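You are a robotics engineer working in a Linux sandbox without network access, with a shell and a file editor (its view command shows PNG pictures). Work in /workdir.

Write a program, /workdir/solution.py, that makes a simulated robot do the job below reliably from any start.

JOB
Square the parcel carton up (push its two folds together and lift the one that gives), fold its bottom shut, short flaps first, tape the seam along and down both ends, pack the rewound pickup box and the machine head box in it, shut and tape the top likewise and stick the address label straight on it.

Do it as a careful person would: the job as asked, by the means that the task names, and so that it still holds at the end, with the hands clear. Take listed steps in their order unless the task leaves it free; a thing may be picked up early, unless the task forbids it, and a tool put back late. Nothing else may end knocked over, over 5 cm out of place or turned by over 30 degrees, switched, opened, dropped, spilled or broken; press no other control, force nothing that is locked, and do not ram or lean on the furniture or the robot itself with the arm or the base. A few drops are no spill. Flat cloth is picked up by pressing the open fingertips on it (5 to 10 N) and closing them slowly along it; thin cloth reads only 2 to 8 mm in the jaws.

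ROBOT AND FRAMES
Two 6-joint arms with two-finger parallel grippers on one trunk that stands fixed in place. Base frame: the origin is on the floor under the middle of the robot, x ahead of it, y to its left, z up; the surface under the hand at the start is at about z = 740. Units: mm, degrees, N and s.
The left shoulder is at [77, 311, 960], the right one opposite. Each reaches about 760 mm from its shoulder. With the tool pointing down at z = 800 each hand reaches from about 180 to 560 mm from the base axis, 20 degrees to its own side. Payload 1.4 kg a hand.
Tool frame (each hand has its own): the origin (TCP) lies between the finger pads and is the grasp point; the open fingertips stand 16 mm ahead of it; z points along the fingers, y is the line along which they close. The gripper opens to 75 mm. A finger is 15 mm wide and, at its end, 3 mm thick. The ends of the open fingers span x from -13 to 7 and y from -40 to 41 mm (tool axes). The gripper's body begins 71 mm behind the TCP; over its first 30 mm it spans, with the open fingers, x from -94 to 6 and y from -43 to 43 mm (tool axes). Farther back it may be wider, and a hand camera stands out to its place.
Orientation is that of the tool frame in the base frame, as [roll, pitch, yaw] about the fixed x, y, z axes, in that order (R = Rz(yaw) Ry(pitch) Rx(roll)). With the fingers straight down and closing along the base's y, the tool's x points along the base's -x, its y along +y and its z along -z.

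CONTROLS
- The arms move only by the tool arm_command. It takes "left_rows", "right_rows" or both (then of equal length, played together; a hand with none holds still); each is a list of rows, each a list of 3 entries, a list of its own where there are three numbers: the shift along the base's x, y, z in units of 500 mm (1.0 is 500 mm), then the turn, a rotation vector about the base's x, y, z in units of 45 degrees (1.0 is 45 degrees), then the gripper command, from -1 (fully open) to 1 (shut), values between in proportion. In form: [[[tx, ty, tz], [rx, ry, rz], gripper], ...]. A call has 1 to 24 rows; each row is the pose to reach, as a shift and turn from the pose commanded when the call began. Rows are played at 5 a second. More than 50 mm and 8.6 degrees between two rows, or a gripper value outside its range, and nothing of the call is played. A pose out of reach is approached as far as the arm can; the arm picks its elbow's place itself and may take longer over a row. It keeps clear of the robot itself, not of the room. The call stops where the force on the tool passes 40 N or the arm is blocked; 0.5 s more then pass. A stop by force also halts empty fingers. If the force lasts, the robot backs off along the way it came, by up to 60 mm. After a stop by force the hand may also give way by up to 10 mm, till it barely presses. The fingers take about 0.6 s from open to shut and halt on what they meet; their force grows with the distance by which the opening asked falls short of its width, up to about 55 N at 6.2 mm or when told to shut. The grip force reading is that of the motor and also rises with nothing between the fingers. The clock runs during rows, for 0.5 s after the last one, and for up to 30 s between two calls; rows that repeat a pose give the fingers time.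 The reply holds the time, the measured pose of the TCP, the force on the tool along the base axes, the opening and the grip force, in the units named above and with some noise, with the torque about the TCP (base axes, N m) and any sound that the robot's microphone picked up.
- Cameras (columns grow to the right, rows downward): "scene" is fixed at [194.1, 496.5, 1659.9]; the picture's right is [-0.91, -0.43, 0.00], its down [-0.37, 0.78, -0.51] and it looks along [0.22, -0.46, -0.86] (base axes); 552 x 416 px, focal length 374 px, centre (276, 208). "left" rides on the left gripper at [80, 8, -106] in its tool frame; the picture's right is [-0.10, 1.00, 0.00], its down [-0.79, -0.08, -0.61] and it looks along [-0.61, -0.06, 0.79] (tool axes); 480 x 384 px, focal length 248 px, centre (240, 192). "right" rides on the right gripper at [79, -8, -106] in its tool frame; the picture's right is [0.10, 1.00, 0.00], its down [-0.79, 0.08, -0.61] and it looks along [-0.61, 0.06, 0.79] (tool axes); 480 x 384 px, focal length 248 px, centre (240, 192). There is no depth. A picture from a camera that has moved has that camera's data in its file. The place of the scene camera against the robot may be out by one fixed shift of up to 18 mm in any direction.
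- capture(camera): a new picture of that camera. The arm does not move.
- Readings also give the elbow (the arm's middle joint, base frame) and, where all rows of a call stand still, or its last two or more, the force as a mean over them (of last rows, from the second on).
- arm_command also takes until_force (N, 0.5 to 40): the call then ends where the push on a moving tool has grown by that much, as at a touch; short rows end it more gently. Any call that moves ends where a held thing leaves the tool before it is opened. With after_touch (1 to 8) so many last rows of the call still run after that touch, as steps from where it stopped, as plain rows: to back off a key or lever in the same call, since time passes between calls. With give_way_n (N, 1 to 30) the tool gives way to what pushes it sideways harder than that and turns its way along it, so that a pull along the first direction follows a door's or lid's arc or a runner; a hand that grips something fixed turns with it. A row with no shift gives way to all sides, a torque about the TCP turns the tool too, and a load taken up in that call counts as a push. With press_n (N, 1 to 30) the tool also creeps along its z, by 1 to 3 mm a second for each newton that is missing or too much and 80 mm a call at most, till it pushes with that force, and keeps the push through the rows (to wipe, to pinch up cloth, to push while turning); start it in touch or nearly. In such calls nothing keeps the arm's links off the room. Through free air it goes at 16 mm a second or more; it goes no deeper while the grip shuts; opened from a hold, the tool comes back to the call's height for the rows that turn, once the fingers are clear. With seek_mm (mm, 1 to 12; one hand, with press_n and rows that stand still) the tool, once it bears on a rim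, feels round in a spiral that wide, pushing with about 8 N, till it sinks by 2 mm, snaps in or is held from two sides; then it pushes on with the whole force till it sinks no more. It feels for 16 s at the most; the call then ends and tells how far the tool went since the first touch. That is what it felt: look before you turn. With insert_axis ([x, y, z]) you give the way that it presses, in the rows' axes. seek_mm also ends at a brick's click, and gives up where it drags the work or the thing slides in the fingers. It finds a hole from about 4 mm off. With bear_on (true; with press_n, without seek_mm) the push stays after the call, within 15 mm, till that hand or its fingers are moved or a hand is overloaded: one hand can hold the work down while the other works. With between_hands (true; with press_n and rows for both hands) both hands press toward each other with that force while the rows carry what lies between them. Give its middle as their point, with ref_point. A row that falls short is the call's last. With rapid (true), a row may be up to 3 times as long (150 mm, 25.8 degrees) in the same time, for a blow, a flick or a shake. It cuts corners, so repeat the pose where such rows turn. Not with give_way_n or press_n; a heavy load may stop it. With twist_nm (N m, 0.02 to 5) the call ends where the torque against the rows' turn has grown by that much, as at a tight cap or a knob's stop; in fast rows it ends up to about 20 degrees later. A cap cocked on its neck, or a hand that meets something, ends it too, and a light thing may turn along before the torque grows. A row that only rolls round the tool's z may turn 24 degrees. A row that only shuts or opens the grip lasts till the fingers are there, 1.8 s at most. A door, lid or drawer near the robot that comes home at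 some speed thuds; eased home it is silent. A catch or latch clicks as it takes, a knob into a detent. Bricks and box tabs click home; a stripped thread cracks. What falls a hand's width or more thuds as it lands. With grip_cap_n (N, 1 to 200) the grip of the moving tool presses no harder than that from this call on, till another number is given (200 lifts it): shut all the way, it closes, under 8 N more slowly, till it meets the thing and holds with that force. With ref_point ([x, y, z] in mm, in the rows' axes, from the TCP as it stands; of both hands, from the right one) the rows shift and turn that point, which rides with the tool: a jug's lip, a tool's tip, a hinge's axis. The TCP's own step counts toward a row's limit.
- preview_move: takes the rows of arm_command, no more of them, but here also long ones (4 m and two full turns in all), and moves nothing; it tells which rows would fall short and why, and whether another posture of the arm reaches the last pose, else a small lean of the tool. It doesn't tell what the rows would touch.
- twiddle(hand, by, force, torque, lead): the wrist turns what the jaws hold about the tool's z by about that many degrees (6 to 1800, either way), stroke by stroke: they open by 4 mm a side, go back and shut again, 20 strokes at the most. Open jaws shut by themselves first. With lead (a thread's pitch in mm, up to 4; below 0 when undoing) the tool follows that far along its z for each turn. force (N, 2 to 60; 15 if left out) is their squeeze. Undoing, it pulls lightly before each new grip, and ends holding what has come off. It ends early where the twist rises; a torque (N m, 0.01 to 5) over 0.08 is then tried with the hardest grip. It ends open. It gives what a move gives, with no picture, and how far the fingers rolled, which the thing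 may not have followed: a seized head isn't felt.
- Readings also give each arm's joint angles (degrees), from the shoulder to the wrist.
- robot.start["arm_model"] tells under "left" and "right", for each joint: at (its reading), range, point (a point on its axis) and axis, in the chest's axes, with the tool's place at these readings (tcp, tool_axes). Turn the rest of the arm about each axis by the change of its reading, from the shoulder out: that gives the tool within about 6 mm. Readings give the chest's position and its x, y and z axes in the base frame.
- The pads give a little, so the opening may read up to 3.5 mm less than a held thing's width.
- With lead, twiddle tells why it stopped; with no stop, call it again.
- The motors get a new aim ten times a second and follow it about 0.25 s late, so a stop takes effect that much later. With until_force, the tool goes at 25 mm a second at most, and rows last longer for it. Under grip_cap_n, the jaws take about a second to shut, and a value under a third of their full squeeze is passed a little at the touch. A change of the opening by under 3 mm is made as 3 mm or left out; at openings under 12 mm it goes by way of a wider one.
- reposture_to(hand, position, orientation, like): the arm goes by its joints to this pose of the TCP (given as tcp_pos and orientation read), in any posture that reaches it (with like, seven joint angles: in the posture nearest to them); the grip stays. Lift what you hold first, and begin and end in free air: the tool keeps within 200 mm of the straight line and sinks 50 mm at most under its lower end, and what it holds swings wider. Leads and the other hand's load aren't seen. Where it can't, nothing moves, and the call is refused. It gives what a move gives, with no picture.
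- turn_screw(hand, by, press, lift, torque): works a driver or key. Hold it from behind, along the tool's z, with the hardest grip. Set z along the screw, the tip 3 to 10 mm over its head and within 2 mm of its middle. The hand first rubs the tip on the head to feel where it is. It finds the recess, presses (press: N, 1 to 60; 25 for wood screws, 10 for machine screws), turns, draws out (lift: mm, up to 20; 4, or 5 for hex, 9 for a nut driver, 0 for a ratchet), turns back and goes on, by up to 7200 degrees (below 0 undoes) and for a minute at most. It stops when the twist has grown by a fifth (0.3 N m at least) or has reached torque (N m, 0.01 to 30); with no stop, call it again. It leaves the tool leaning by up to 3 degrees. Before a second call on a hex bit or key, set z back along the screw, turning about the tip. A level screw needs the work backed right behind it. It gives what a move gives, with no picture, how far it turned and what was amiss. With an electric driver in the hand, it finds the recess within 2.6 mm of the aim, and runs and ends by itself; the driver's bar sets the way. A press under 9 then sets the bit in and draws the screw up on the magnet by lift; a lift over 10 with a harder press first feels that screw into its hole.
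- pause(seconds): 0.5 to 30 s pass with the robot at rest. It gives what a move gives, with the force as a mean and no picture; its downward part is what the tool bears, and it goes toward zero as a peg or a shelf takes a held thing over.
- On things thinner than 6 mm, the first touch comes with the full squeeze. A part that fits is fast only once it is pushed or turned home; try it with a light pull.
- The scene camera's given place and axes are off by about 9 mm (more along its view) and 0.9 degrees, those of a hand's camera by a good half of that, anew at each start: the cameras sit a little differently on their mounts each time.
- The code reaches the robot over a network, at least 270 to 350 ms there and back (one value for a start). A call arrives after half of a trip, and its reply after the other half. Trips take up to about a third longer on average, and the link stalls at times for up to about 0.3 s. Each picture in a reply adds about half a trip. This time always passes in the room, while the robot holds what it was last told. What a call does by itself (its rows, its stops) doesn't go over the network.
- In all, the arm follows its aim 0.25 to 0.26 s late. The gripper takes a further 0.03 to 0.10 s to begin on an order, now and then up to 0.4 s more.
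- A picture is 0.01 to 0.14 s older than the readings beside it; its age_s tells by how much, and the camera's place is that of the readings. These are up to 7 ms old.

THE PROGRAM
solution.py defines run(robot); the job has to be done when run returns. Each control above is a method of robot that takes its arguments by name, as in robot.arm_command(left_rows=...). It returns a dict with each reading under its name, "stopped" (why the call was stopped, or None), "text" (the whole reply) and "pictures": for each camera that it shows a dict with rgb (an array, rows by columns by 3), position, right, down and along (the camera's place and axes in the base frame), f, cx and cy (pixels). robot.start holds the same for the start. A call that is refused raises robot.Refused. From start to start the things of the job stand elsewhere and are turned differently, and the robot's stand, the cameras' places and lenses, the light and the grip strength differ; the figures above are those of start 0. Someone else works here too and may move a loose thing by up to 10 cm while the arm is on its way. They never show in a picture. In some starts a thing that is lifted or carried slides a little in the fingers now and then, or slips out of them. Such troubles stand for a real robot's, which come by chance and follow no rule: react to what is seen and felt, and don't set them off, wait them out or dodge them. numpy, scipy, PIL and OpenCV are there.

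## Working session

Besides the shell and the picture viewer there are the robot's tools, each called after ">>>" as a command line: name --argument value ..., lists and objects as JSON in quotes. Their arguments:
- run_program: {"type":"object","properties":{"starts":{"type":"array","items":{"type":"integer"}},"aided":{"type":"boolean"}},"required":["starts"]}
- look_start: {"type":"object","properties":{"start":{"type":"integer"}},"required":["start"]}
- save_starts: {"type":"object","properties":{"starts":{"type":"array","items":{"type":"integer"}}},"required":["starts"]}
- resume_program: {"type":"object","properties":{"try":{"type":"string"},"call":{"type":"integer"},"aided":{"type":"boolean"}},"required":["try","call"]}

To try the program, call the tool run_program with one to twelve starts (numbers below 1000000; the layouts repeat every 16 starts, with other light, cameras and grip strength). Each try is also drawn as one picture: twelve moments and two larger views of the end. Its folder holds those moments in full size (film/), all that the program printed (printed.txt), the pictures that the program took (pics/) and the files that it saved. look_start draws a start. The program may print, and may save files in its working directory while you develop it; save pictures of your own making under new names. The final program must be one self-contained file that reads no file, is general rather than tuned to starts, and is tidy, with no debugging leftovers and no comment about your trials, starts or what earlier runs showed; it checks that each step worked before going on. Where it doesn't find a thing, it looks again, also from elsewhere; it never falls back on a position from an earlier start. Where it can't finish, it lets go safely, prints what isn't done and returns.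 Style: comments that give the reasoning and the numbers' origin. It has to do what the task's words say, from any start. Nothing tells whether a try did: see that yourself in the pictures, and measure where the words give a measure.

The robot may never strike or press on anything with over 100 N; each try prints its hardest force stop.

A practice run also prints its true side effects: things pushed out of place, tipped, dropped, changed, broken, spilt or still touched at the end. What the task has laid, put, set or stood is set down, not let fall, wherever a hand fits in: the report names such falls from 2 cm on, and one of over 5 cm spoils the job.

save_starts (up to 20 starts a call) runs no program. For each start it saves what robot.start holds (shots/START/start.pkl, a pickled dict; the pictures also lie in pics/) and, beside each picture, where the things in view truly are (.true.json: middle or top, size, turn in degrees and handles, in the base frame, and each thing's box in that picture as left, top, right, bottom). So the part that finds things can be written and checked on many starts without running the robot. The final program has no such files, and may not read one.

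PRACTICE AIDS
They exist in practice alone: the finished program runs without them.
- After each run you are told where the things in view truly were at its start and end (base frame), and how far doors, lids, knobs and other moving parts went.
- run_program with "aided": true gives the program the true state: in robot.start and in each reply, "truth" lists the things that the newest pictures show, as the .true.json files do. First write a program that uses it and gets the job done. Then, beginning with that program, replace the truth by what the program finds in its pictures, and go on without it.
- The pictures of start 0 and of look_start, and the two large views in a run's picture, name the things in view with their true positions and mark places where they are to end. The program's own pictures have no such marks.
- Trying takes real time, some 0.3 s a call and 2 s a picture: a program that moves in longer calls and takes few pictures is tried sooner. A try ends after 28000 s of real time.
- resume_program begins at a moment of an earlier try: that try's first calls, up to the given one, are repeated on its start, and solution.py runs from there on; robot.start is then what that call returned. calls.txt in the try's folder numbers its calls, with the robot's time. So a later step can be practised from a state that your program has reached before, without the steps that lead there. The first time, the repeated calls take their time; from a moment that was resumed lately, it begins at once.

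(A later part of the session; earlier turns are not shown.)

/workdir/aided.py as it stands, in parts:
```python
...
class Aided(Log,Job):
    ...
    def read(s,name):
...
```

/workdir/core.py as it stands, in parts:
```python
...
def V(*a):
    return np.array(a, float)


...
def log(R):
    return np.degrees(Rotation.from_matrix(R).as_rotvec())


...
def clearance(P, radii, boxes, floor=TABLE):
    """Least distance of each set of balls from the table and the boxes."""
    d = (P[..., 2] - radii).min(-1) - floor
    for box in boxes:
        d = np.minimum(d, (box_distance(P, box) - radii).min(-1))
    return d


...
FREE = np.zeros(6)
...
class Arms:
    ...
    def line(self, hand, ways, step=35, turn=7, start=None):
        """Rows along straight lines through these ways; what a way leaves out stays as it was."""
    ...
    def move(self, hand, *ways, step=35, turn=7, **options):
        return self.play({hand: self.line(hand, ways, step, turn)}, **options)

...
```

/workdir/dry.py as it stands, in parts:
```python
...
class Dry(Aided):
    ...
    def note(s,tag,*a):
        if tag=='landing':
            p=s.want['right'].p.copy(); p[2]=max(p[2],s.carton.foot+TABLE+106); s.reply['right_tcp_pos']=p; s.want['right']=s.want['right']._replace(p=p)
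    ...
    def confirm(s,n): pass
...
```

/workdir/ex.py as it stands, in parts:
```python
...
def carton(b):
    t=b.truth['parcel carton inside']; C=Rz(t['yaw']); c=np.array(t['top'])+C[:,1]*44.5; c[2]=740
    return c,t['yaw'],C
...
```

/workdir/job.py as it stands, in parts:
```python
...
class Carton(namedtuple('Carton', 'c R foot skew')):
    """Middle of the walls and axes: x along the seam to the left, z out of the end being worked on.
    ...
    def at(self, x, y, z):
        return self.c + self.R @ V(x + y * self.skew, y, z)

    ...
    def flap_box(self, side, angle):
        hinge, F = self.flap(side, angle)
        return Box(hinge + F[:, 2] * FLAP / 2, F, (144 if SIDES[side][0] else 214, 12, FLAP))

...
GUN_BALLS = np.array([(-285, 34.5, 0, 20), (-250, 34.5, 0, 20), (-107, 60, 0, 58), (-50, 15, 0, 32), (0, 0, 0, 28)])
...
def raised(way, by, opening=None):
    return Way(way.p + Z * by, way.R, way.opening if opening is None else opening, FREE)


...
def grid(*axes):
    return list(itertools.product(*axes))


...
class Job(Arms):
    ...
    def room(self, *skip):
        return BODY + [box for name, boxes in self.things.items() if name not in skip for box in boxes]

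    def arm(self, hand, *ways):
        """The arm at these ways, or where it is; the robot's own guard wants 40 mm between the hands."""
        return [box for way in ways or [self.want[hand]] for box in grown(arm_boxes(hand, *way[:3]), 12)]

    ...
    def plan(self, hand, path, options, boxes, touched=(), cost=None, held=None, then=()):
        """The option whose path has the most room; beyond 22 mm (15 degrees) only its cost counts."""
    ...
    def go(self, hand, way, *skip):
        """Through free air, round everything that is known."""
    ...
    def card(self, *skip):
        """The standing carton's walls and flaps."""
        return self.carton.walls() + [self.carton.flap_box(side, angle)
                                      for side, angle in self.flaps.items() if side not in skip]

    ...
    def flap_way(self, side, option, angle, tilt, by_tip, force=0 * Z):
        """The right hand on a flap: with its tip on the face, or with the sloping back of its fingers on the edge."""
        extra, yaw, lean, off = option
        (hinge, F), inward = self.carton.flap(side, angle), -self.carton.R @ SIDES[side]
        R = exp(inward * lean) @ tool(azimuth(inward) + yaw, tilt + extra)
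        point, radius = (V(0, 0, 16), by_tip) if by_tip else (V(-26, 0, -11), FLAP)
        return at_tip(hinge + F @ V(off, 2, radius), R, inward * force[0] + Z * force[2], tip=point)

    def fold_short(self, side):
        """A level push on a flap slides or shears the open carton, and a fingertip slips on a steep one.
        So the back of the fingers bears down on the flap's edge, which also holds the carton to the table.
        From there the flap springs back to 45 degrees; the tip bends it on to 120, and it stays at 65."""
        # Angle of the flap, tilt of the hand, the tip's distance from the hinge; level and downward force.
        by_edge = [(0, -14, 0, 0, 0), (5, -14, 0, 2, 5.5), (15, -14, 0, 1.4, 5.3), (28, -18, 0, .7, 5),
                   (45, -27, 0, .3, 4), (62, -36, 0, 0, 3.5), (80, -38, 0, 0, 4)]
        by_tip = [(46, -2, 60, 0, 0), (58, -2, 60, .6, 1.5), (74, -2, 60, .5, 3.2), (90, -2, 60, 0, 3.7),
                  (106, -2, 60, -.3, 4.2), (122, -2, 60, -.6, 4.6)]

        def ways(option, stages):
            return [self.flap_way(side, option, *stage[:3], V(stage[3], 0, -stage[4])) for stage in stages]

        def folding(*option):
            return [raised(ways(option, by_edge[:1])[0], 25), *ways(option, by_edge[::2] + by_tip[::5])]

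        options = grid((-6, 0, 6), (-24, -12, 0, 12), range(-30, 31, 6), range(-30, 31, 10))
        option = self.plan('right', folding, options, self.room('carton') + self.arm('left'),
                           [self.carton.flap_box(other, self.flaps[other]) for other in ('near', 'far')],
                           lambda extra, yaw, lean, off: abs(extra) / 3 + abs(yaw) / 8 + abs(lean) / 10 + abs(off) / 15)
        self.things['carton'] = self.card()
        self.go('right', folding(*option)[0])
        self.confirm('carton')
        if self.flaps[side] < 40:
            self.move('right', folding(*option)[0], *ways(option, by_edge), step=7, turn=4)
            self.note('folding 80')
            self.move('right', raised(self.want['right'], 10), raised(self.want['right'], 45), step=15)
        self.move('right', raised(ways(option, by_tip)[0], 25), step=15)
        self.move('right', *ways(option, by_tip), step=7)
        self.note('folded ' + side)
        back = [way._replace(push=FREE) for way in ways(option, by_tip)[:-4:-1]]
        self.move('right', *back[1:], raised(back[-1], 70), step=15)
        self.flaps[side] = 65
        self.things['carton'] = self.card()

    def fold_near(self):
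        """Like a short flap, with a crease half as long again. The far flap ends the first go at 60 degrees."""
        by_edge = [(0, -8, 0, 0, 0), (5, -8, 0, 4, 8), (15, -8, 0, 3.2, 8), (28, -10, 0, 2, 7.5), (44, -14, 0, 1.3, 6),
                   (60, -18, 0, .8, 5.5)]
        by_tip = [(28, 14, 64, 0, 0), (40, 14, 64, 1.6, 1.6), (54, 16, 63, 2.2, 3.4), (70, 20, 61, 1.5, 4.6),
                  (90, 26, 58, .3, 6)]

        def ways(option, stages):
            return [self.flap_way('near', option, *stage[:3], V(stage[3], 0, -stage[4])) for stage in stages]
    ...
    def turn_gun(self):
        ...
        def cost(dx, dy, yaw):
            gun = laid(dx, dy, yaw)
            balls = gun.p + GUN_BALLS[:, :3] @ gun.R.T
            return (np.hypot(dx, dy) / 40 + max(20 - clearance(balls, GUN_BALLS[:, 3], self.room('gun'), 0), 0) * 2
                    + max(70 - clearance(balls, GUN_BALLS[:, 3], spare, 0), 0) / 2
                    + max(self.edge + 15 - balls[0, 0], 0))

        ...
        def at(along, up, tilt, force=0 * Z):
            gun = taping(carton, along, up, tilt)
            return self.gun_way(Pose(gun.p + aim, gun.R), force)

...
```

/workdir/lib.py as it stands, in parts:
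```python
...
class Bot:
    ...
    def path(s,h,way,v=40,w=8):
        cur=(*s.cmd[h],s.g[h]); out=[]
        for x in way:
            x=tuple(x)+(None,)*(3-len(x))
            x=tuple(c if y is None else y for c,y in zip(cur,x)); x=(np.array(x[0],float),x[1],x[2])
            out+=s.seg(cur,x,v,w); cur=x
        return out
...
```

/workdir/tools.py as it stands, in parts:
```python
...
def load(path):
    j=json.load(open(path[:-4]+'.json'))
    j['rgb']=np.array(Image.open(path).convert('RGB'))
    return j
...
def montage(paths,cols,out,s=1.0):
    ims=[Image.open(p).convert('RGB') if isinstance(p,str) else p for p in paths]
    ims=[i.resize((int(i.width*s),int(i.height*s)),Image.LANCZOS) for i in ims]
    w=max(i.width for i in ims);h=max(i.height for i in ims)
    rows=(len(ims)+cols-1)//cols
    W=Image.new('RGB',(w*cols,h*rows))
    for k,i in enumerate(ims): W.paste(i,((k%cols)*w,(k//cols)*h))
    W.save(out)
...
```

```bash
cd /workdir; cp job.py old/job14a.py; python3 - <<'E'
import re
s=open('job.py').read()
a=s.index("    def fold_short(self, side):"); b=s.index("    def fold_near(self):")
new='''    def fold_short(self, side):
        """A level push on a flap slides or shears the open carton, and a fingertip slips on a steep one.
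        So the back of the fingers bears down on the flap's edge, which also holds the carton to the table,
        and then rolls onto its tip. Bent on to 124 degrees, the flap stays at 68."""
        # Angle of the flap, tilt of the hand, the tip's distance from the hinge; level and downward force.
        stages = [(0, -14, 0, 0, 0), (5, -14, 0, 2, 5.5), (15, -14, 0, 1.4, 5.3), (28, -18, 0, .7, 5),
                  (45, -27, 0, .3, 4.5), (62, -36, 0, 0, 4.5), (80, -38, 0, 0, 5.5), (88, -34, 46, 0, 5.5),
                  (98, -26, 52, 0, 5.5), (110, -16, 57, -.3, 5.2), (124, -8, 60, -.6, 5)]

        def ways(option, stages):
            return [self.flap_way(side, option, *stage[:3], V(stage[3], 0, -stage[4])) for stage in stages]

        def folding(*option):
            return [raised(ways(option, stages[:1])[0], 25), *ways(option, stages[::2])]

        options = grid((-6, 0, 6), (-24, -12, 0, 12), range(-30, 31, 6), range(-30, 31, 10))
        option = self.plan('right', folding, options, self.room('carton') + self.arm('left'),
                           [self.carton.flap_box(other, self.flaps[other]) for other in ('near', 'far')],
                           lambda extra, yaw, lean, off: abs(extra) / 3 + abs(yaw) / 8 + abs(lean) / 10 + abs(off) / 15)
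        self.things['carton'] = self.card()
        self.go('right', folding(*option)[0])
        self.confirm('carton')
        rest = [stage for stage in stages if stage[0] >= self.flaps[side] - 12]
        first = ways(option, rest)[0]._replace(push=FREE)
        self.move('right', raised(first, 25), first, *ways(option, rest[:-4]), step=7, turn=4)
        self.note('folding 80')
        self.move('right', *ways(option, rest[-4:]), step=7, turn=4)
        self.note('folded ' + side)
        back = ways(option, [(106, -8, 60, 0, 0), (90, -8, 60, 0, 0)])
        self.move('right', *back, raised(back[-1], 70), step=15)
        self.flaps[side] = 65
        self.things['carton'] = self.card()

'''
s=s[:a]+new+s[b:]
s=s.replace("+ max(70 - clearance(balls, GUN_BALLS[:, 3], spare, 0), 0) / 2","+ max(80 - clearance(balls, GUN_BALLS[:, 3], spare, 0), 0)")
open('job.py','w').write(s)
E
cat recs.py tools.py; ls runs/076_start0/rec runs/089_start10/rec | head -150 | tr '\n' ' '
```

```text
"""recs.py run n1 n2 ... [-c cols] [-s scale] [-b x0,y0,x1,y1]: montage of recorded pictures -> v/a.png; no numbers: list"""
import pickle,sys,glob
from PIL import Image,ImageDraw
from tools import montage
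import job; job.Carton.__new__.__defaults__=(0.,)
a=sys.argv[1:]; opt={'-c':'3','-s':'.9','-b':''}
for k in opt:
    if k in a: i=a.index(k); opt[k]=a[i+1]; del a[i:i+2]
ims=[]; run=None
if len(a)==1:
    print(' '.join(f"{d['n']}{d['cam'][0]}:{d['tag']}" for d in (pickle.load(open(f,'rb')) for f in sorted(glob.glob(f'runs/{a[0]}*/rec/*.pkl'))))); sys.exit()
for x in a:
    if run is None or not x.isdigit(): run=x; continue
    d=pickle.load(open(glob.glob(f'runs/{run}*/rec/{int(x):04d}.pkl')[0],'rb')); im=Image.fromarray(d['pic']['rgb'])
    if opt['-b'] and d['cam']=='scene':
        im=im.crop(tuple(map(int,opt['-b'].split(',')))); im=im.resize((480,int(480*im.height/im.width)),Image.LANCZOS)
    ImageDraw.Draw(im).text((3,3),f"{x} {d['tag']}",fill=(255,255,0)); ims.append(im)
montage(ims,int(opt['-c']),'v/a.png',float(opt['-s']))
import numpy as np, cv2, json
from PIL import Image
def load(path):
    j=json.load(open(path[:-4]+'.json'))
    j['rgb']=np.array(Image.open(path).convert('RGB'))
    return j
def proj(c,P):
    P=np.asarray(P,float); d=P-np.array(c['position'])
    z=d@np.array(c['along'])
    return np.stack([c['cx']+c['f']*(d@np.array(c['right']))/z, c['cy']+c['f']*(d@np.array(c['down']))/z],-1)
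def crop(path,box,s,out):
    im=Image.open(path).convert('RGB').crop(box)
    im=im.resize((int(im.width*s),int(im.height*s)),Image.LANCZOS); im.save(out); return im
def montage(paths,cols,out,s=1.0):
    ims=[Image.open(p).convert('RGB') if isinstance(p,str) else p for p in paths]
    ims=[i.resize((int(i.width*s),int(i.height*s)),Image.LANCZOS) for i in ims]
    w=max(i.width for i in ims);h=max(i.height for i in ims)
    rows=(len(ims)+cols-1)//cols
    W=Image.new('RGB',(w*cols,h*rows))
    for k,i in enumerate(ims): W.paste(i,((k%cols)*w,(k//cols)*h))
    W.save(out)
import glob,sys
def pics(run,skip=3):
    return sorted(glob.glob(f'/workdir/runs/{run:03d}_*/pics/*.png'))[skip:]
def sheet(run,sel=None,cols=3,s=1.0,skip=3,out='v/a.png'):
    from PIL import ImageDraw
    f=pics(run,skip)
    if sel is not None: f=[f[i] for i in sel] if not isinstance(sel,slice) else f[sel]
    ims=[]
    for p in f:
        im=Image.open(p).convert('RGB'); ImageDraw.Draw(im).text((3,3),p.split('/')[-1][:-4],fill=(255,255,0)); ims.append(im)
    montage(ims,cols,out,s); print(len(pics(run,skip)),'pics')
def rect(c,o,ex,ey,xr,yr,s=3,grid=20):
    """rectified view of the plane o+x*ex+y*ey (y up)"""
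    xs=np.arange(xr[0],xr[1],1/s); ys=np.arange(yr[1],yr[0],-1/s)
    P=np.array(o,float)+xs[None,:,None]*np.array(ex,float)+ys[:,None,None]*np.array(ey,float)
    uv=proj(c,P).astype(np.float32)
    im=cv2.remap(np.ascontiguousarray(c['rgb']),uv[...,0]-.5,uv[...,1]-.5,cv2.INTER_CUBIC)
    if grid:
        o2=im.copy()
        for x in range(int(np.ceil(xr[0]/grid))*grid,int(xr[1]),grid):
            k=int((x-xr[0])*s); cv2.line(o2,(k,0),(k,im.shape[0]),(0,255,255),1)
        for y in range(int(np.ceil(yr[0]/grid))*grid,int(yr[1]),grid):
            k=int((yr[1]-y)*s); cv2.line(o2,(0,k),(im.shape[1],k),(0,255,255),1)
        im=cv2.addWeighted(im,.7,o2,.3,0)
        for x in range(int(np.ceil(xr[0]/grid))*grid,int(xr[1]),grid): cv2.putText(im,str(x),(int((x-xr[0])*s)+2,12),0,.4,(255,255,0))
        for y in range(int(np.ceil(yr[0]/grid))*grid,int(yr[1]),grid): cv2.putText(im,str(y),(2,int((yr[1]-y)*s)-2),0,.4,(255,255,0))
    return Image.fromarray(im)
runs/076_start0/rec: 0005.pkl 0009.pkl 0012.pkl 0016.pkl 0019.pkl 0020.pkl 0023.pkl 0024.pkl 0027.pkl 0028.pkl 0034.pkl 0035.pkl 0038.pkl 0039.pkl 0042.pkl 0043.pkl 0049.pkl 0050.pkl 0051.pkl 0055.pkl 0056.pkl 0062.pkl 0063.pkl 0071.pkl 0077.pkl 0078.pkl 0079.pkl 0092.pkl 0094.pkl 0096.pkl 0101.pkl 0109.pkl  runs/089_start10/rec: 0006.pkl 0009.pkl 0010.pkl 0011.pkl 0015.pkl 0016.pkl 0022.pkl 0023.pkl 0027.pkl 0028.pkl 0029.pkl 0036.pkl 0043.pkl 0044.pkl 0045.pkl 0066.pkl 0068.pkl 0072.pkl 0079.pkl 0083.pkl 0084.pkl 0085.pkl 0088.pkl 0090.pkl 0105.pkl 0113.pkl 0116.pkl 0117.pkl 0118.pkl 0122.pkl 0131.pkl 0135.pkl 0140.pkl 0141.pkl 0142.pkl 0144.pkl 0148.pkl 0155.pkl 0159.pkl 0162.pkl 0163.pkl 0164.pkl 0166.pkl 0170.pkl 0177.pkl 0181.pkl 0184.pkl 0185.pkl 0186.pkl 0190.pkl 0198.pkl 0202.pkl 0203.pkl 0204.pkl 0208.pkl 0213.pkl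 0217.pkl 0221.pkl 0223.pkl 0225.pkl 0227.pkl 0239.pkl 0243.pkl 0244.pkl 0247.pkl 0248.pkl 0249.pkl 0253.pkl 0254.pkl 0255.pkl 0256.pkl 0257.pkl 0261.pkl 0262.pkl 0263.pkl 0265.pkl 0267.pkl 0269.pkl 0271.pkl 0273.pkl 0275.pkl 0277.pkl 0278.pkl 0279.pkl 0280.pkl 0287.pkl 0290.pkl 0292.pkl 0294.pkl 0296.pkl 0298.pkl 0300.pkl 0302.pkl 0304.pkl 0306.pkl 0308.pkl 0310.pkl 0312.pkl 0314.pkl 0321.pkl 0328.pkl 0329.pkl 0334.pkl 0345.pkl 0351.pkl 0352.pkl 0353.pkl 0355.pkl 0357.pkl 0359.pkl 0361.pkl 0362.pkl 0363.pkl 0370.pkl 0374.pkl 
```

```bash
cd /workdir; python3 recs.py 076_start0; python3 recs.py 089_start10; python3 recs.py 076_start0 5 076_start1 5 076_start2 5 076_start4 5 076_start5 5 076_start7 5 076_start8 5 076_start9 5 076_start13 5 -c 3 -s 1 2>&1 | tail -1; for k in 0 1 2 4 5 7 8 9 10 11 13 15; do ls runs/076_start$k/rec | head -1; done | tr '\n' ' '
```

```text
5s:survey 9r:gun 12r:flat 16l:board 19s:fingers right 20r:fingers right 23s:fingers right 24r:fingers right 27s:fingers right 28r:fingers right 34s:fingers left 35l:fingers left 38s:fingers left 39l:fingers left 42s:fingers left 43l:fingers left 49s:confirm gun 50l:confirm gun 51r:confirm gun 55s:gun taken 56r:gun taken 62s:gun put 63r:gun put 71s:flat 77s:confirm carton 78l:confirm carton 79r:confirm carton 92s:pushed 94s:lifted 96s:closer 6 101s:overbent 109s:find
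6s:survey 9s:confirm gun 10l:confirm gun 11r:confirm gun 15s:gun taken 16r:gun taken 22s:gun put 23r:gun put 27s:confirm carton 28l:confirm carton 29r:confirm carton 36s:flat 43s:confirm carton 44l:confirm carton 45r:confirm carton 66s:opened 68s:upright 72s:overbent 79s:flat 83s:confirm carton 84l:confirm carton 85r:confirm carton 88s:pinched 90s:hanging 105s:dragged 113s:find 116s:confirm carton 117l:confirm carton 118r:confirm carton 122s:flared 131s:find 135r:find 140s:confirm carton 141l:confirm carton 142r:confirm carton 144s:folding 80 148s:folded left 155s:find 159r:find 162s:confirm carton 163l:confirm carton 164r:confirm carton 166s:folding 80 170s:folded right 177s:find 181r:find 184s:confirm carton 185l:confirm carton 186r:confirm carton 190s:dragged 198s:find 202s:confirm carton 203l:confirm carton 204r:confirm carton 208s:corner 213s:flattened 217s:latched 221s:folding 60 223s:folding 28 225s:folding 54 227s:folded near 239s:folded far 243s:shut 244l:shut 247s:confirm gun 248l:confirm gun 249r:confirm gun 253s:gun taken 254r:gun taken 255s:confirm carton 256l:confirm carton 257r:confirm carton 261l:align 262s:align 263r:align 265s:rolling 267s:rolling 269s:rolling 271s:rolling 273s:rolling 275s:rolling 277s:rolling 278l:align 279s:align 280r:align 287s:held down 290s:rolling 292s:rolling 294s:rolling 296s:rolling 298s:rolling 300s:rolling 302s:rolling 304s:rolling 306s:rolling 308s:rolling 310s:rolling 312s:rolling 314s:rolling 321s:taped 328s:gun put 329r:gun put 334s:find 345s:find 351s:confirm carton 352l:confirm carton 353r:confirm carton 355s:squeezed 357s:lifted 359s:carried 361s:laid 362l:laid 363r:laid 370s:find 374r:find
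IndexError: list index out of range
0005.pkl 0005.pkl 0005.pkl 0005.pkl 0005.pkl 0006.pkl 0005.pkl 0005.pkl 0006.pkl 0005.pkl 0005.pkl 0005.pkl 
```

```bash
cd /workdir; python3 - <<'E'
import pickle,glob
from PIL import Image,ImageDraw
from tools import montage
import job; job.Carton.__new__.__defaults__=(0.,)
ims=[]
for r in '076_start0 076_start1 076_start2 076_start4 076_start5 076_start7 076_start8 076_start9 076_start13'.split():
    f=sorted(glob.glob(f'runs/{r}/rec/*.pkl'))[0]; d=pickle.load(open(f,'rb')); im=Image.fromarray(d['pic']['rgb']); ImageDraw.Draw(im).text((3,3),r,fill=(255,255,0)); ims.append(im)
    print(r,d['pic']['position'],d['pic']['f'],[round(x,2) for x in d['pic']['along']])
montage(ims,3,'v/a.png',1)
print(d['pic'].keys()); 
for t in d['truth']: print(t)
E
```

```text
076_start0 [ 194.1  496.5 1659.9] 373.7 [np.float64(0.22), np.float64(-0.46), np.float64(-0.86)]
076_start1 [ 151.2  199.  1790.2] 503.2 [np.float64(0.24), np.float64(-0.35), np.float64(-0.9)]
076_start2 [ 217.1 -311.3 1795.6] 453.8 [np.float64(0.22), np.float64(0.26), np.float64(-0.94)]
076_start4 [ -29.7  -44.2 2098.2] 571.5 [np.float64(0.35), np.float64(0.02), np.float64(-0.93)]
076_start5 [ 120.   298.4 2128.6] 571.5 [np.float64(0.21), np.float64(-0.26), np.float64(-0.94)]
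076_start7 [ 224.  -196.6 1753. ] 460.2 [np.float64(0.33), np.float64(0.25), np.float64(-0.91)]
076_start8 [ 550.3 -897.2 1407.4] 429.2 [np.float64(0.02), np.float64(0.79), np.float64(-0.61)]
076_start9 [ 303.3  229.2 1801.3] 439.0 [np.float64(0.17), np.float64(-0.3), np.float64(-0.94)]
076_start13 [ 215.   239.  1814.2] 549.8 [np.float64(0.37), np.float64(-0.16), np.float64(-0.91)]
dict_keys(['position', 'right', 'down', 'along', 'f', 'cx', 'cy', 'age_s', 'rgb'])
{'name': 'parcel carton', 'centre': [493.0, -21.0, 742.0], 'size': [220.0, 101.0, 4.0], 'yaw': -90.0, 'tilt': 0, 'foot_top_z': [740.0, 743.0]}
{'name': 'rewound pickup box', 'centre': [606.0, 382.0, 772.0], 'size': [110.0, 52.0, 40.0], 'yaw': -90.0, 'tilt': 0, 'foot_top_z': [752.0, 792.0]}
{'name': 'parcel carton inside', 'top': [448.0, -21.0, 818.0], 'size': [208.0, 138.0], 'yaw': -90.0}
{'name': 'machine head box', 'centre': [516.0, 382.0, 769.0], 'size': [125.0, 50.0, 35.0], 'yaw': -90.0, 'tilt': 0, 'foot_top_z': [752.0, 787.0]}
{'name': 'address label', 'centre': [561.0, 227.0, 827.0], 'size': [76.0, 114.0, 0.0], 'yaw': 180.0, 'tilt': 0, 'foot_top_z': [826.0, 828.0]}
{'name': 'red tape gun', 'centre': [562.0, -463.0, 769.0], 'size': [307.0, 125.0, 58.0], 'yaw': -8.0, 'tilt': 0, 'foot_top_z': [740.0, 798.0], 'handles': [[467.0, -467.0, 769.0]]}
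{'name': 'parcel carton back bottom flap', 'centre': [404.0, -170.0, 751.0], 'handles': [[374.0, -206.0, 751.0]], 'moves': 'turns', 'axis': [0.0, -1.0, 0.0], 'pivot': [442.0, -171.0, 751.0], 'now': 0.0, 'shut_open': [90.0, 0.0]}
```

View /workdir/v/a.png

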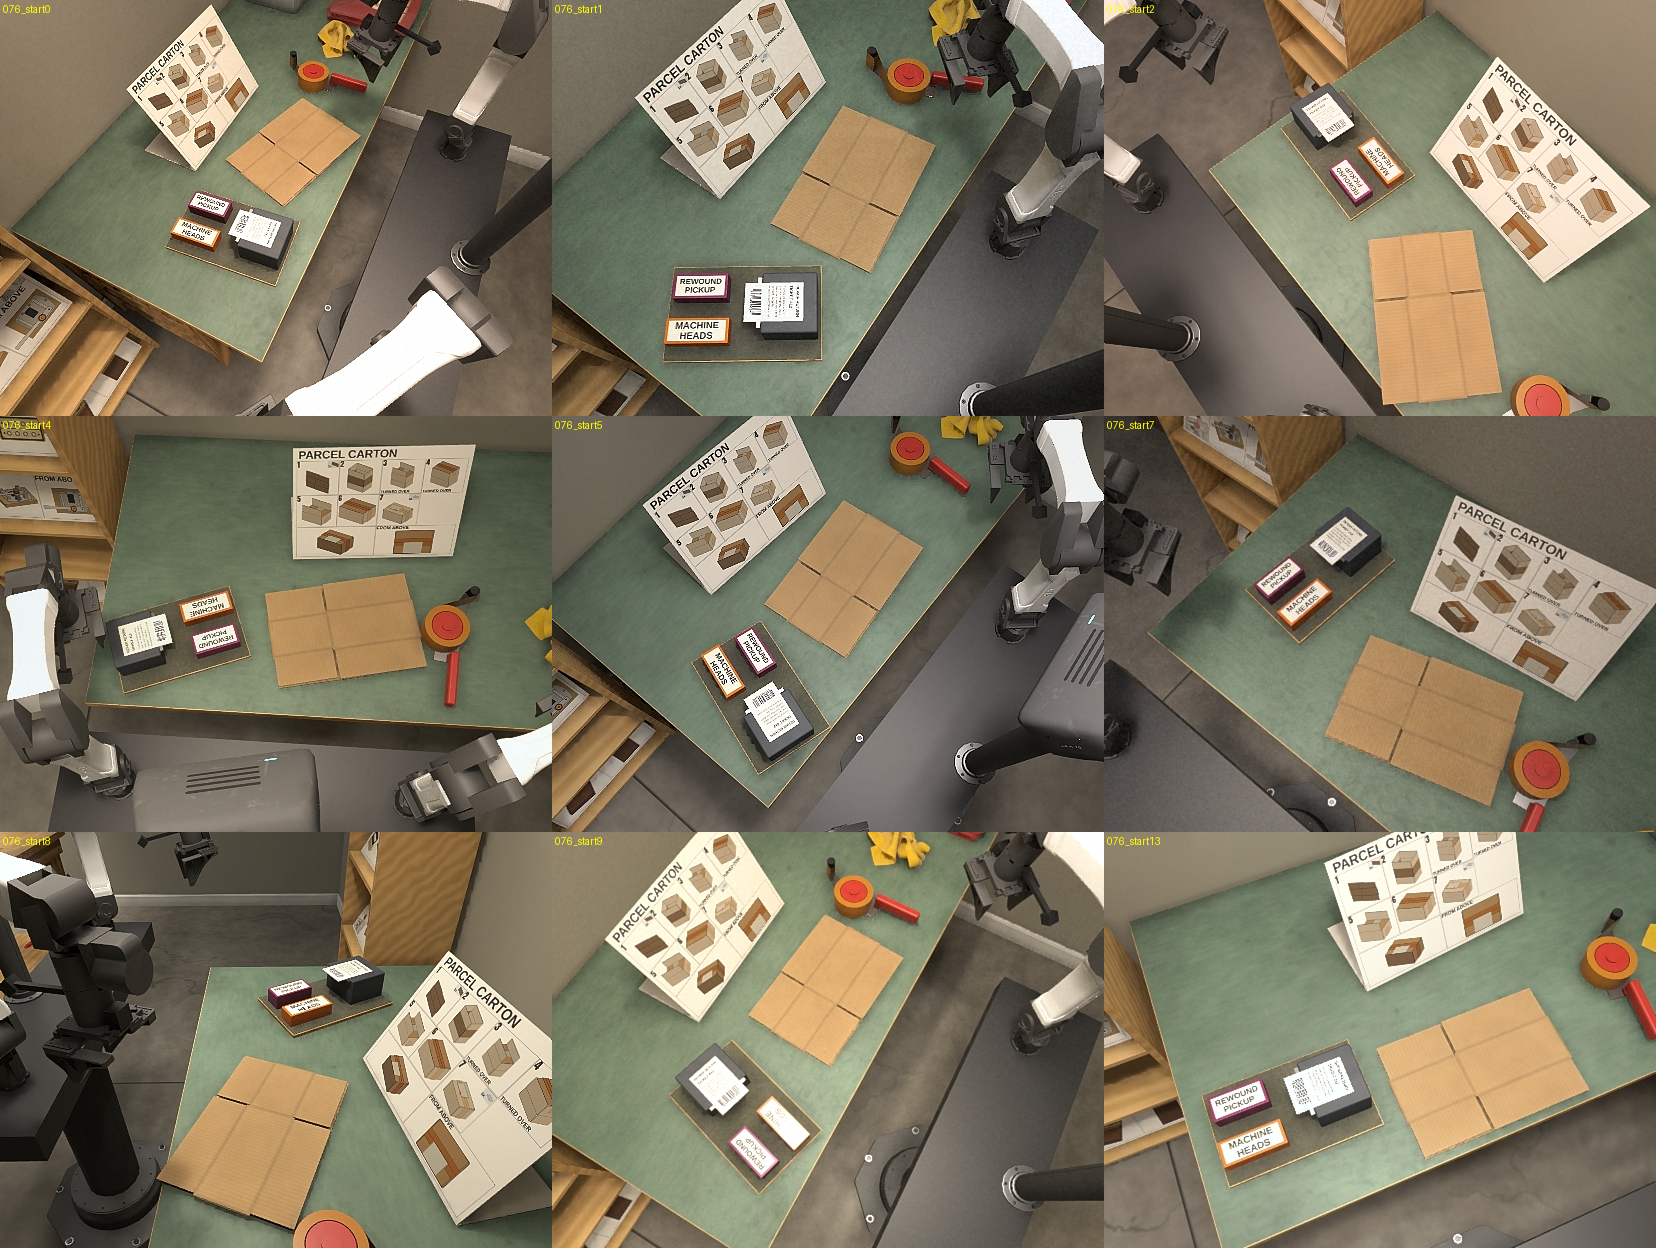

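```bash
cd /workdir; python3 recs.py 089_start10 79 113 155 177 198 334 370 159 374 -c 3 -s 1; cp v/a.png v/b.png; python3 recs.py 076_start0 19 23 27 34 38 42 9 12 16 -c 3 -s 1
```

```text
(no output)
```

View /workdir/v/b.png

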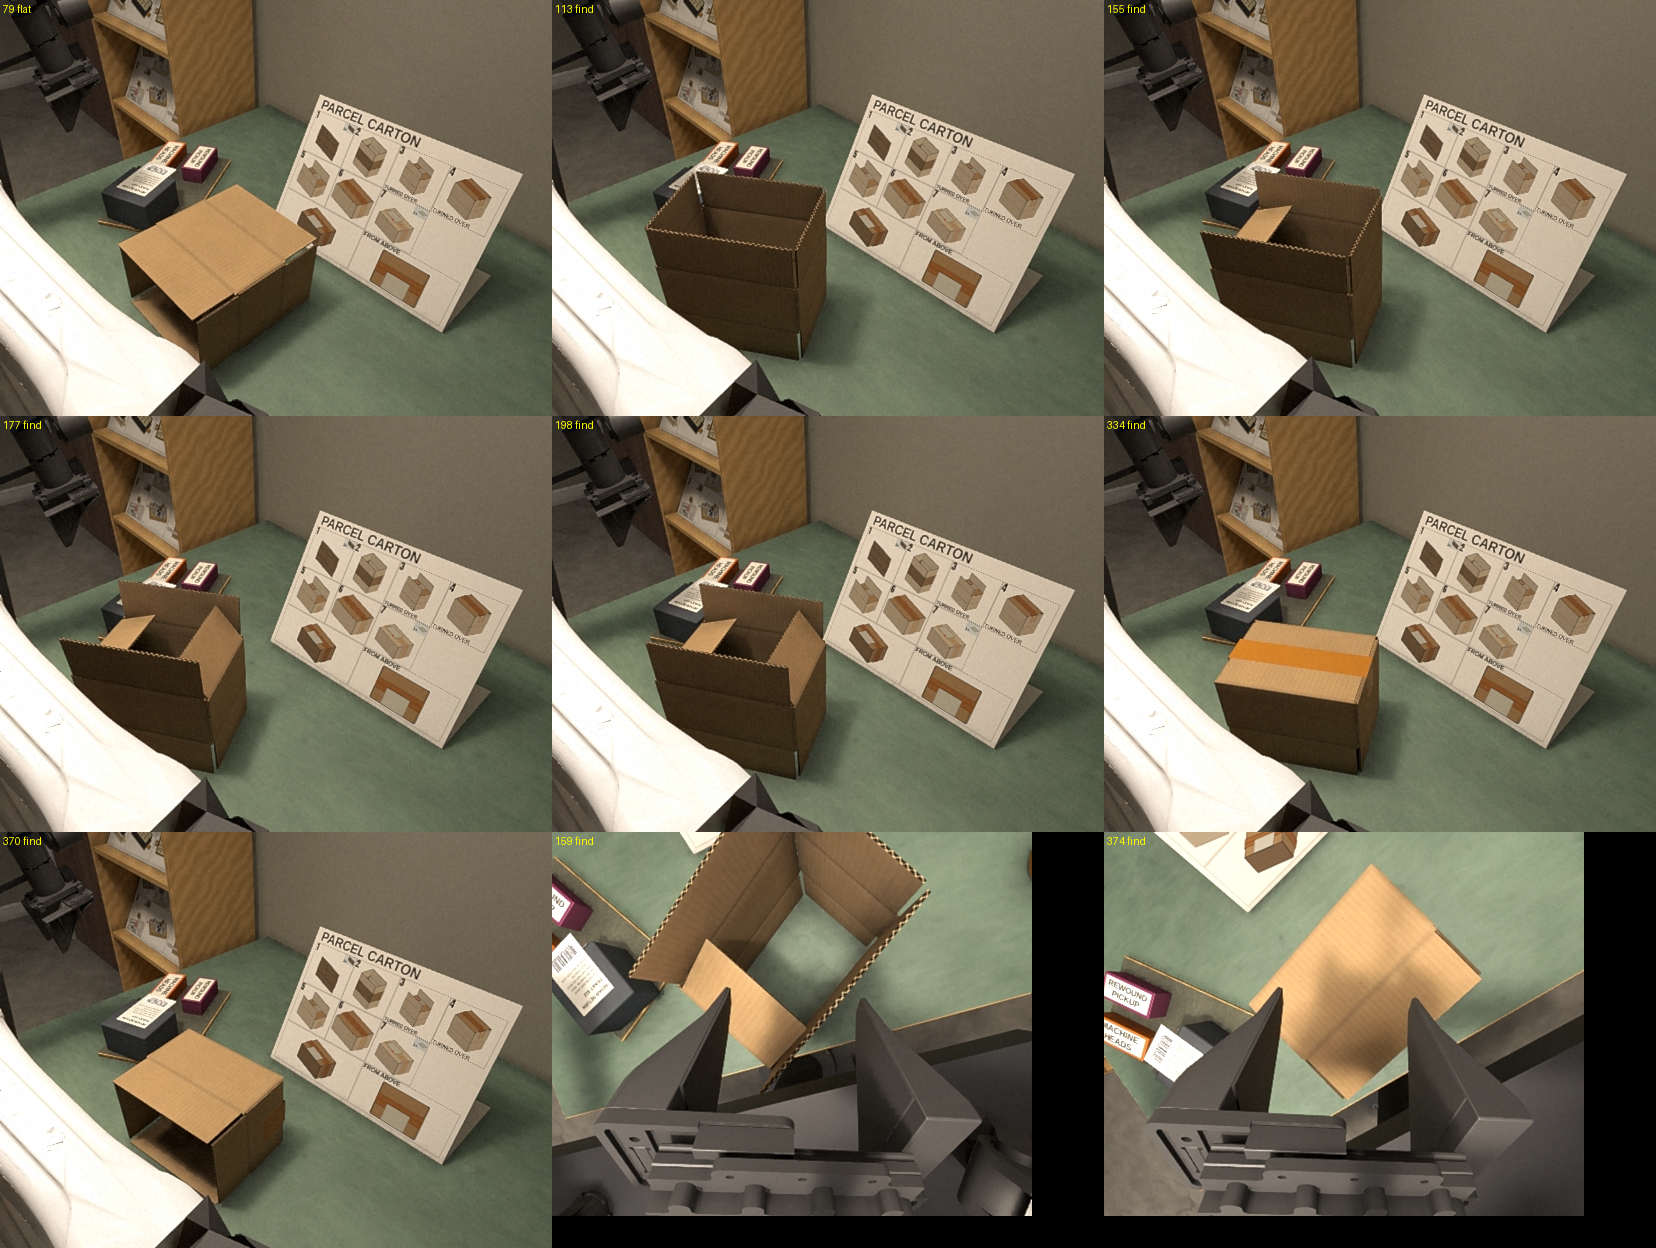

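View /workdir/v/a.png

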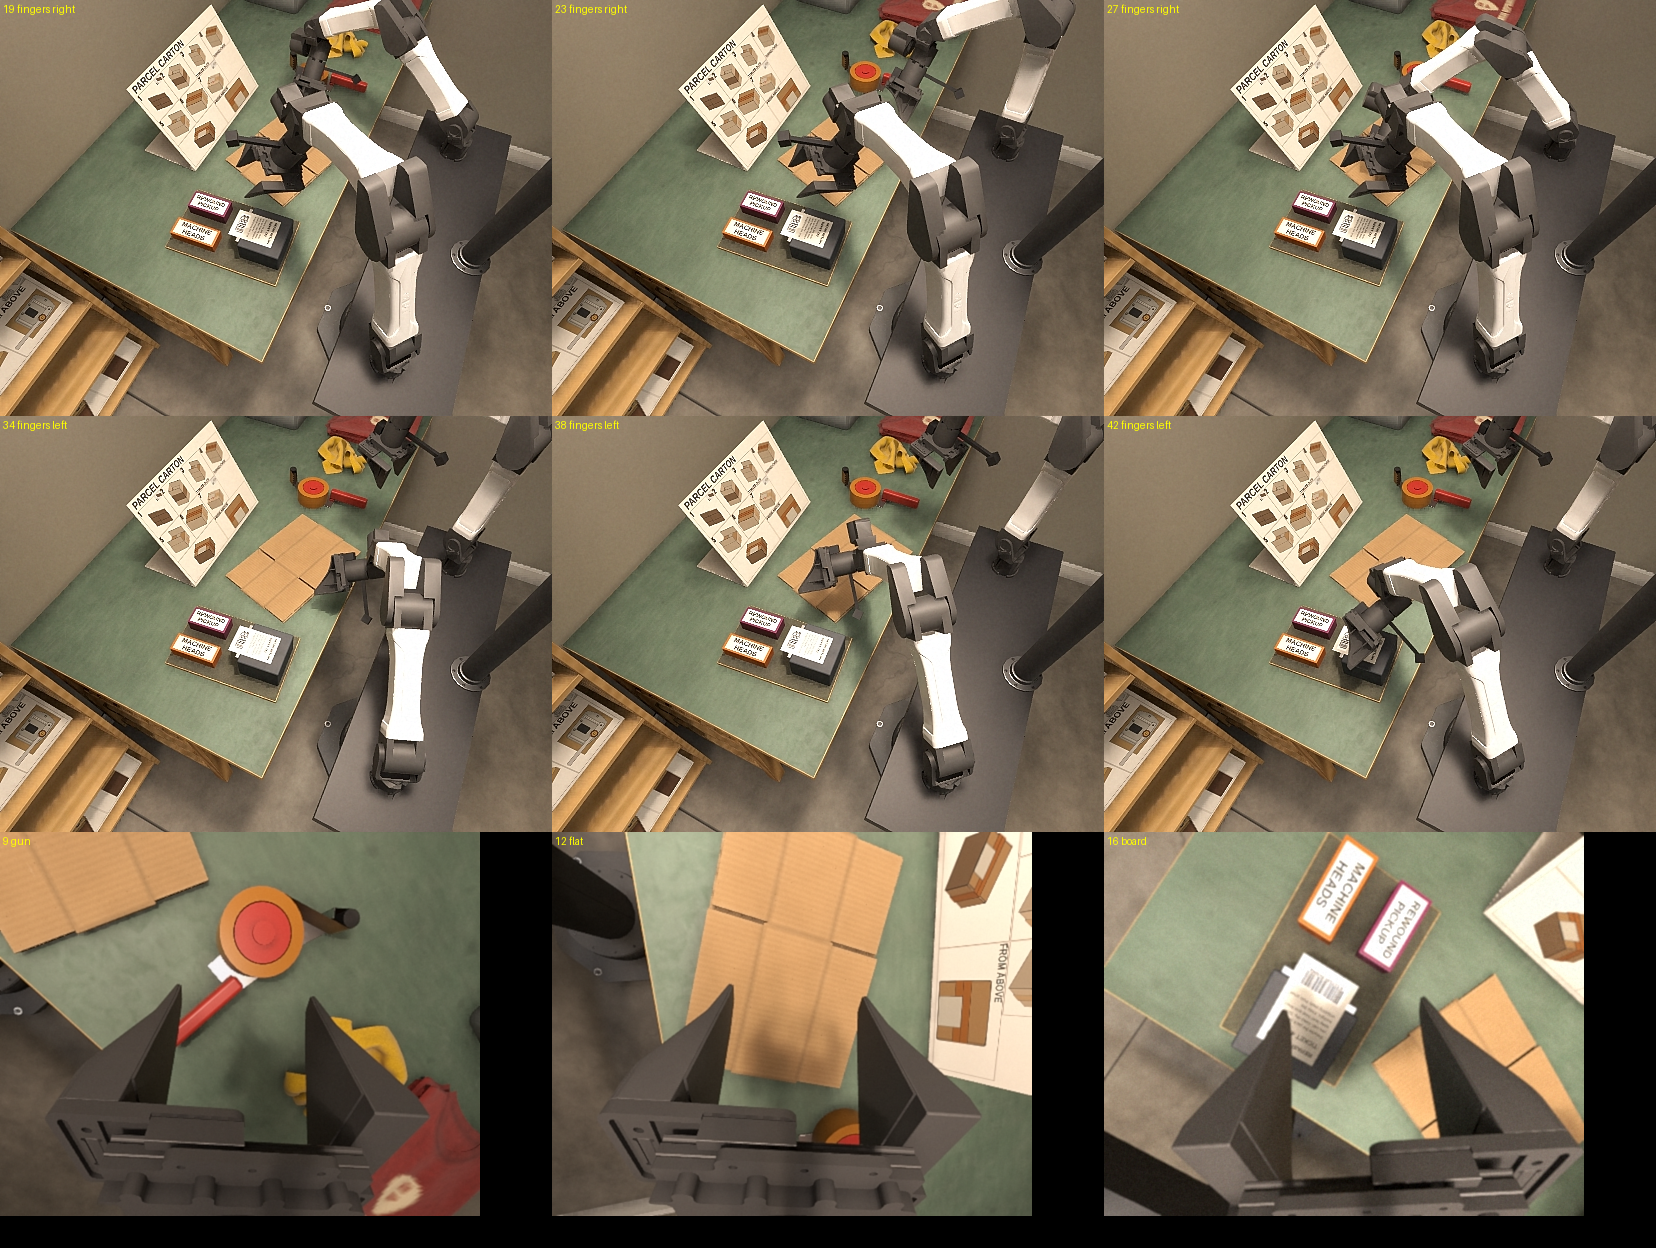

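```bash
cd /workdir; cat > vs.py <<'E'
"""dev: access to recorded pictures"""
import pickle,glob,os,numpy as np,cv2
import job; job.Carton.__new__.__defaults__=(0.,)
def recs(pat): return [dict(pickle.load(open(f,'rb')),file=f) for f in sorted(glob.glob(f'/workdir/runs/{pat}/rec/*.pkl'))]
def index():
    out=[]
    old={d['file']:d for d in pickle.load(open('/workdir/v/index.pkl','rb'))} if os.path.exists('/workdir/v/index.pkl') else {}
    for f in sorted(glob.glob('/workdir/runs/*/rec/*.pkl')):
        if f in old: out.append(old[f]); continue
        try: d=pickle.load(open(f,'rb'))
        except Exception: continue
        r=f.split('/')[-3]; out.append(dict(file=f,run=int(r[:3]),k=int(r.split('start')[1]),cam=d['cam'],tag=d['tag'],step=d['step'],n=d['n']))
    pickle.dump(out,open('/workdir/v/index.pkl','wb')); return out
def get(**k):
    return [d for d in index() if all((v(d[a]) if callable(v) else d[a]==v) for a,v in k.items())]
def load(d): return dict(pickle.load(open(d['file'],'rb')),**d)
def sheet(ims,cols,out='/workdir/v/a.png',s=1):
    ims=[cv2.resize(i,None,fx=s,fy=s,interpolation=cv2.INTER_AREA if s<1 else cv2.INTER_CUBIC) for i in ims]
    h=max(i.shape[0] for i in ims); w=max(i.shape[1] for i in ims); W=np.zeros((h*((len(ims)+cols-1)//cols),w*cols,3),np.uint8)
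    for k,i in enumerate(ims): W[k//cols*h:k//cols*h+i.shape[0],k%cols*w:k%cols*w+i.shape[1]]=i
    cv2.imwrite(out,W[...,::-1])
E
python3 - <<'E'
from vs import *
import collections
I=index(); print(len(I)); print(collections.Counter((d['cam'][0],d['tag'].split()[0]) for d in I))
S={}
for d in get(tag='survey'): S.setdefault(d['k'],d)
print(sorted(S))
H=np.zeros((400,400,3)); N=np.zeros((400,400))
for k in sorted(S):
    p=load(S[k])['pic']; c=cv2.GaussianBlur(p['rgb'].astype(np.float32),(0,0),.7)+4; L=np.log(c)
    g=(L[...,1]-(L[...,0]+L[...,2])/2>.1)&(L[...,1]>L[...,0])&(c[...,1]>50)
    t=np.median(c[g],0); print(k,t.round(),np.log(t/t[1]).round(2),round(g.mean(),2),'eye',np.round(p['position']),'el',round(np.degrees(np.arcsin(-p['along'][2]))),'f',p['f'])
    L=L-np.log(t); u=L[...,0]-L[...,1]; v=L[...,2]-L[...,1]
    i=np.clip((u+.4)*160,0,399).astype(int); j=np.clip((v+1.7)*160,0,399).astype(int)
    np.add.at(H,(j,i),c-4); np.add.at(N,(j,i),1)
M=H/np.maximum(N,1)[...,None]; D=np.clip(np.log(N+1)/6,0,1)[...,None]
a=np.hstack([np.where(N[...,None]>2,M,0),D*255*np.ones(3)]).astype(np.uint8); a=cv2.resize(a,None,fx=2,fy=2,interpolation=cv2.INTER_NEAREST)
for x in np.arange(0,2.1,.5):
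    for o in (0,800): cv2.line(a,(o+int((x+.4)*320),0),(o+int((x+.4)*320),800),(0,90,160),1)
for y in np.arange(-1.5,.6,.5): cv2.line(a,(0,int((y+1.7)*320)),(1600,int((y+1.7)*320)),(0,90,160),1); cv2.putText(a,f'{y}',(2,int((y+1.7)*320)),0,.5,(255,255,0))
sheet([a],1,s=.8)
E
```

```text
2748
Counter({('s', 'confirm'): 307, ('l', 'confirm'): 307, ('r', 'confirm'): 307, ('l', 'align'): 170, ('s', 'align'): 170, ('s', 'find'): 147, ('s', 'folding'): 122, ('r', 'gun'): 117, ('s', 'gun'): 109, ('s', 'fingers'): 90, ('s', 'folded'): 88, ('s', 'flat'): 82, ('s', 'overbent'): 53, ('s', 'survey'): 49, ('r', 'fingers'): 45, ('l', 'fingers'): 45, ('s', 'rolling'): 44, ('s', 'dragged'): 39, ('s', 'upright'): 32, ('r', 'find'): 32, ('s', 'corner'): 29, ('s', 'flattened'): 29, ('s', 'opened'): 29, ('s', 'pinched'): 25, ('s', 'hanging'): 25, ('s', 'lifted'): 22, ('r', 'flat'): 21, ('l', 'board'): 21, ('s', 'latched'): 21, ('s', 'flared'): 19, ('s', 'pushed'): 18, ('s', 'closer'): 18, ('s', 'shut'): 18, ('l', 'shut'): 15, ('s', 'held'): 12, ('s', 'box'): 12, ('s', 'taped'): 8, ('s', 'left'): 8, ('r', 'align'): 8, ('s', 'laid'): 5, ('s', 'squeezed'): 4, ('s', 'carried'): 4, ('s', 'roll'): 3, ('r', 'roll'): 3, ('l', 'roll'): 3, ('l', 'laid'): 3, ('r', 'laid'): 3, ('s', 'holding'): 1, ('l', 'left'): 1, ('r', 'right'): 1, ('s', 'at'): 1, ('s', 'peeled'): 1, ('s', 'over'): 1, ('s', 'released'): 1})
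[0, 1, 2, 3, 4, 5, 6, 7, 8, 9, 10, 11, 12, 13, 14, 15]
0 [121. 128. 101.] [-0.06  0.   -0.24] 0.19 eye [ 194.  496. 1660.] el 59 f 373.7
1 [104. 118.  99.] [-0.12  0.   -0.17] 0.32 eye [ 151.  199. 1790.] el 65 f 503.2
2 [138. 144. 117.] [-0.05  0.   -0.2 ] 0.26 eye [ 217. -311. 1796.] el 70 f 453.8
3 [115. 129. 107.] [-0.12  0.   -0.18] 0.35 eye [  96.   63. 1733.] el 71 f 471.5
4 [100. 110.  86.] [-0.09  0.   -0.24] 0.31 eye [ -30.  -44. 2098.] el 69 f 571.5
5 [104. 118. 100.] [-0.12  0.   -0.16] 0.26 eye [ 120.  298. 2129.] el 71 f 571.5
6 [87. 96. 77.] [-0.1   0.   -0.22] 0.19 eye [-113. -918. 2092.] el 48 f 571.5
7 [ 97. 107.  89.] [-0.1   0.   -0.18] 0.3 eye [ 224. -197. 1753.] el 66 f 460.2
8 [126. 139. 112.] [-0.1   0.   -0.21] 0.17 eye [ 550. -897. 1407.] el 37 f 429.2
9 [137. 150. 118.] [-0.09  0.   -0.24] 0.28 eye [ 303.  229. 1801.] el 70 f 439.0
10 [102. 111.  88.] [-0.08  0.   -0.23] 0.23 eye [  67. -651. 1445.] el 38 f 489.1
11 [105. 124. 100.] [-0.16  0.   -0.21] 0.31 eye [ 220.  225. 1792.] el 71 f 427.1
12 [ 99. 108.  93.] [-0.09  0.   -0.15] 0.22 eye [ 185. -142. 1829.] el 82 f 378.8
13 [133. 148. 122.] [-0.11  0.   -0.19] 0.39 eye [ 215.  239. 1814.] el 66 f 549.8
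14 [130. 142. 113.] [-0.09  0.   -0.23] 0.29 eye [ 229. -150. 1806.] el 76 f 504.8
15 [107. 115.  93.] [-0.07  0.   -0.22] 0.38 eye [ 265.  265. 1779.] el 70 f 525.4
```

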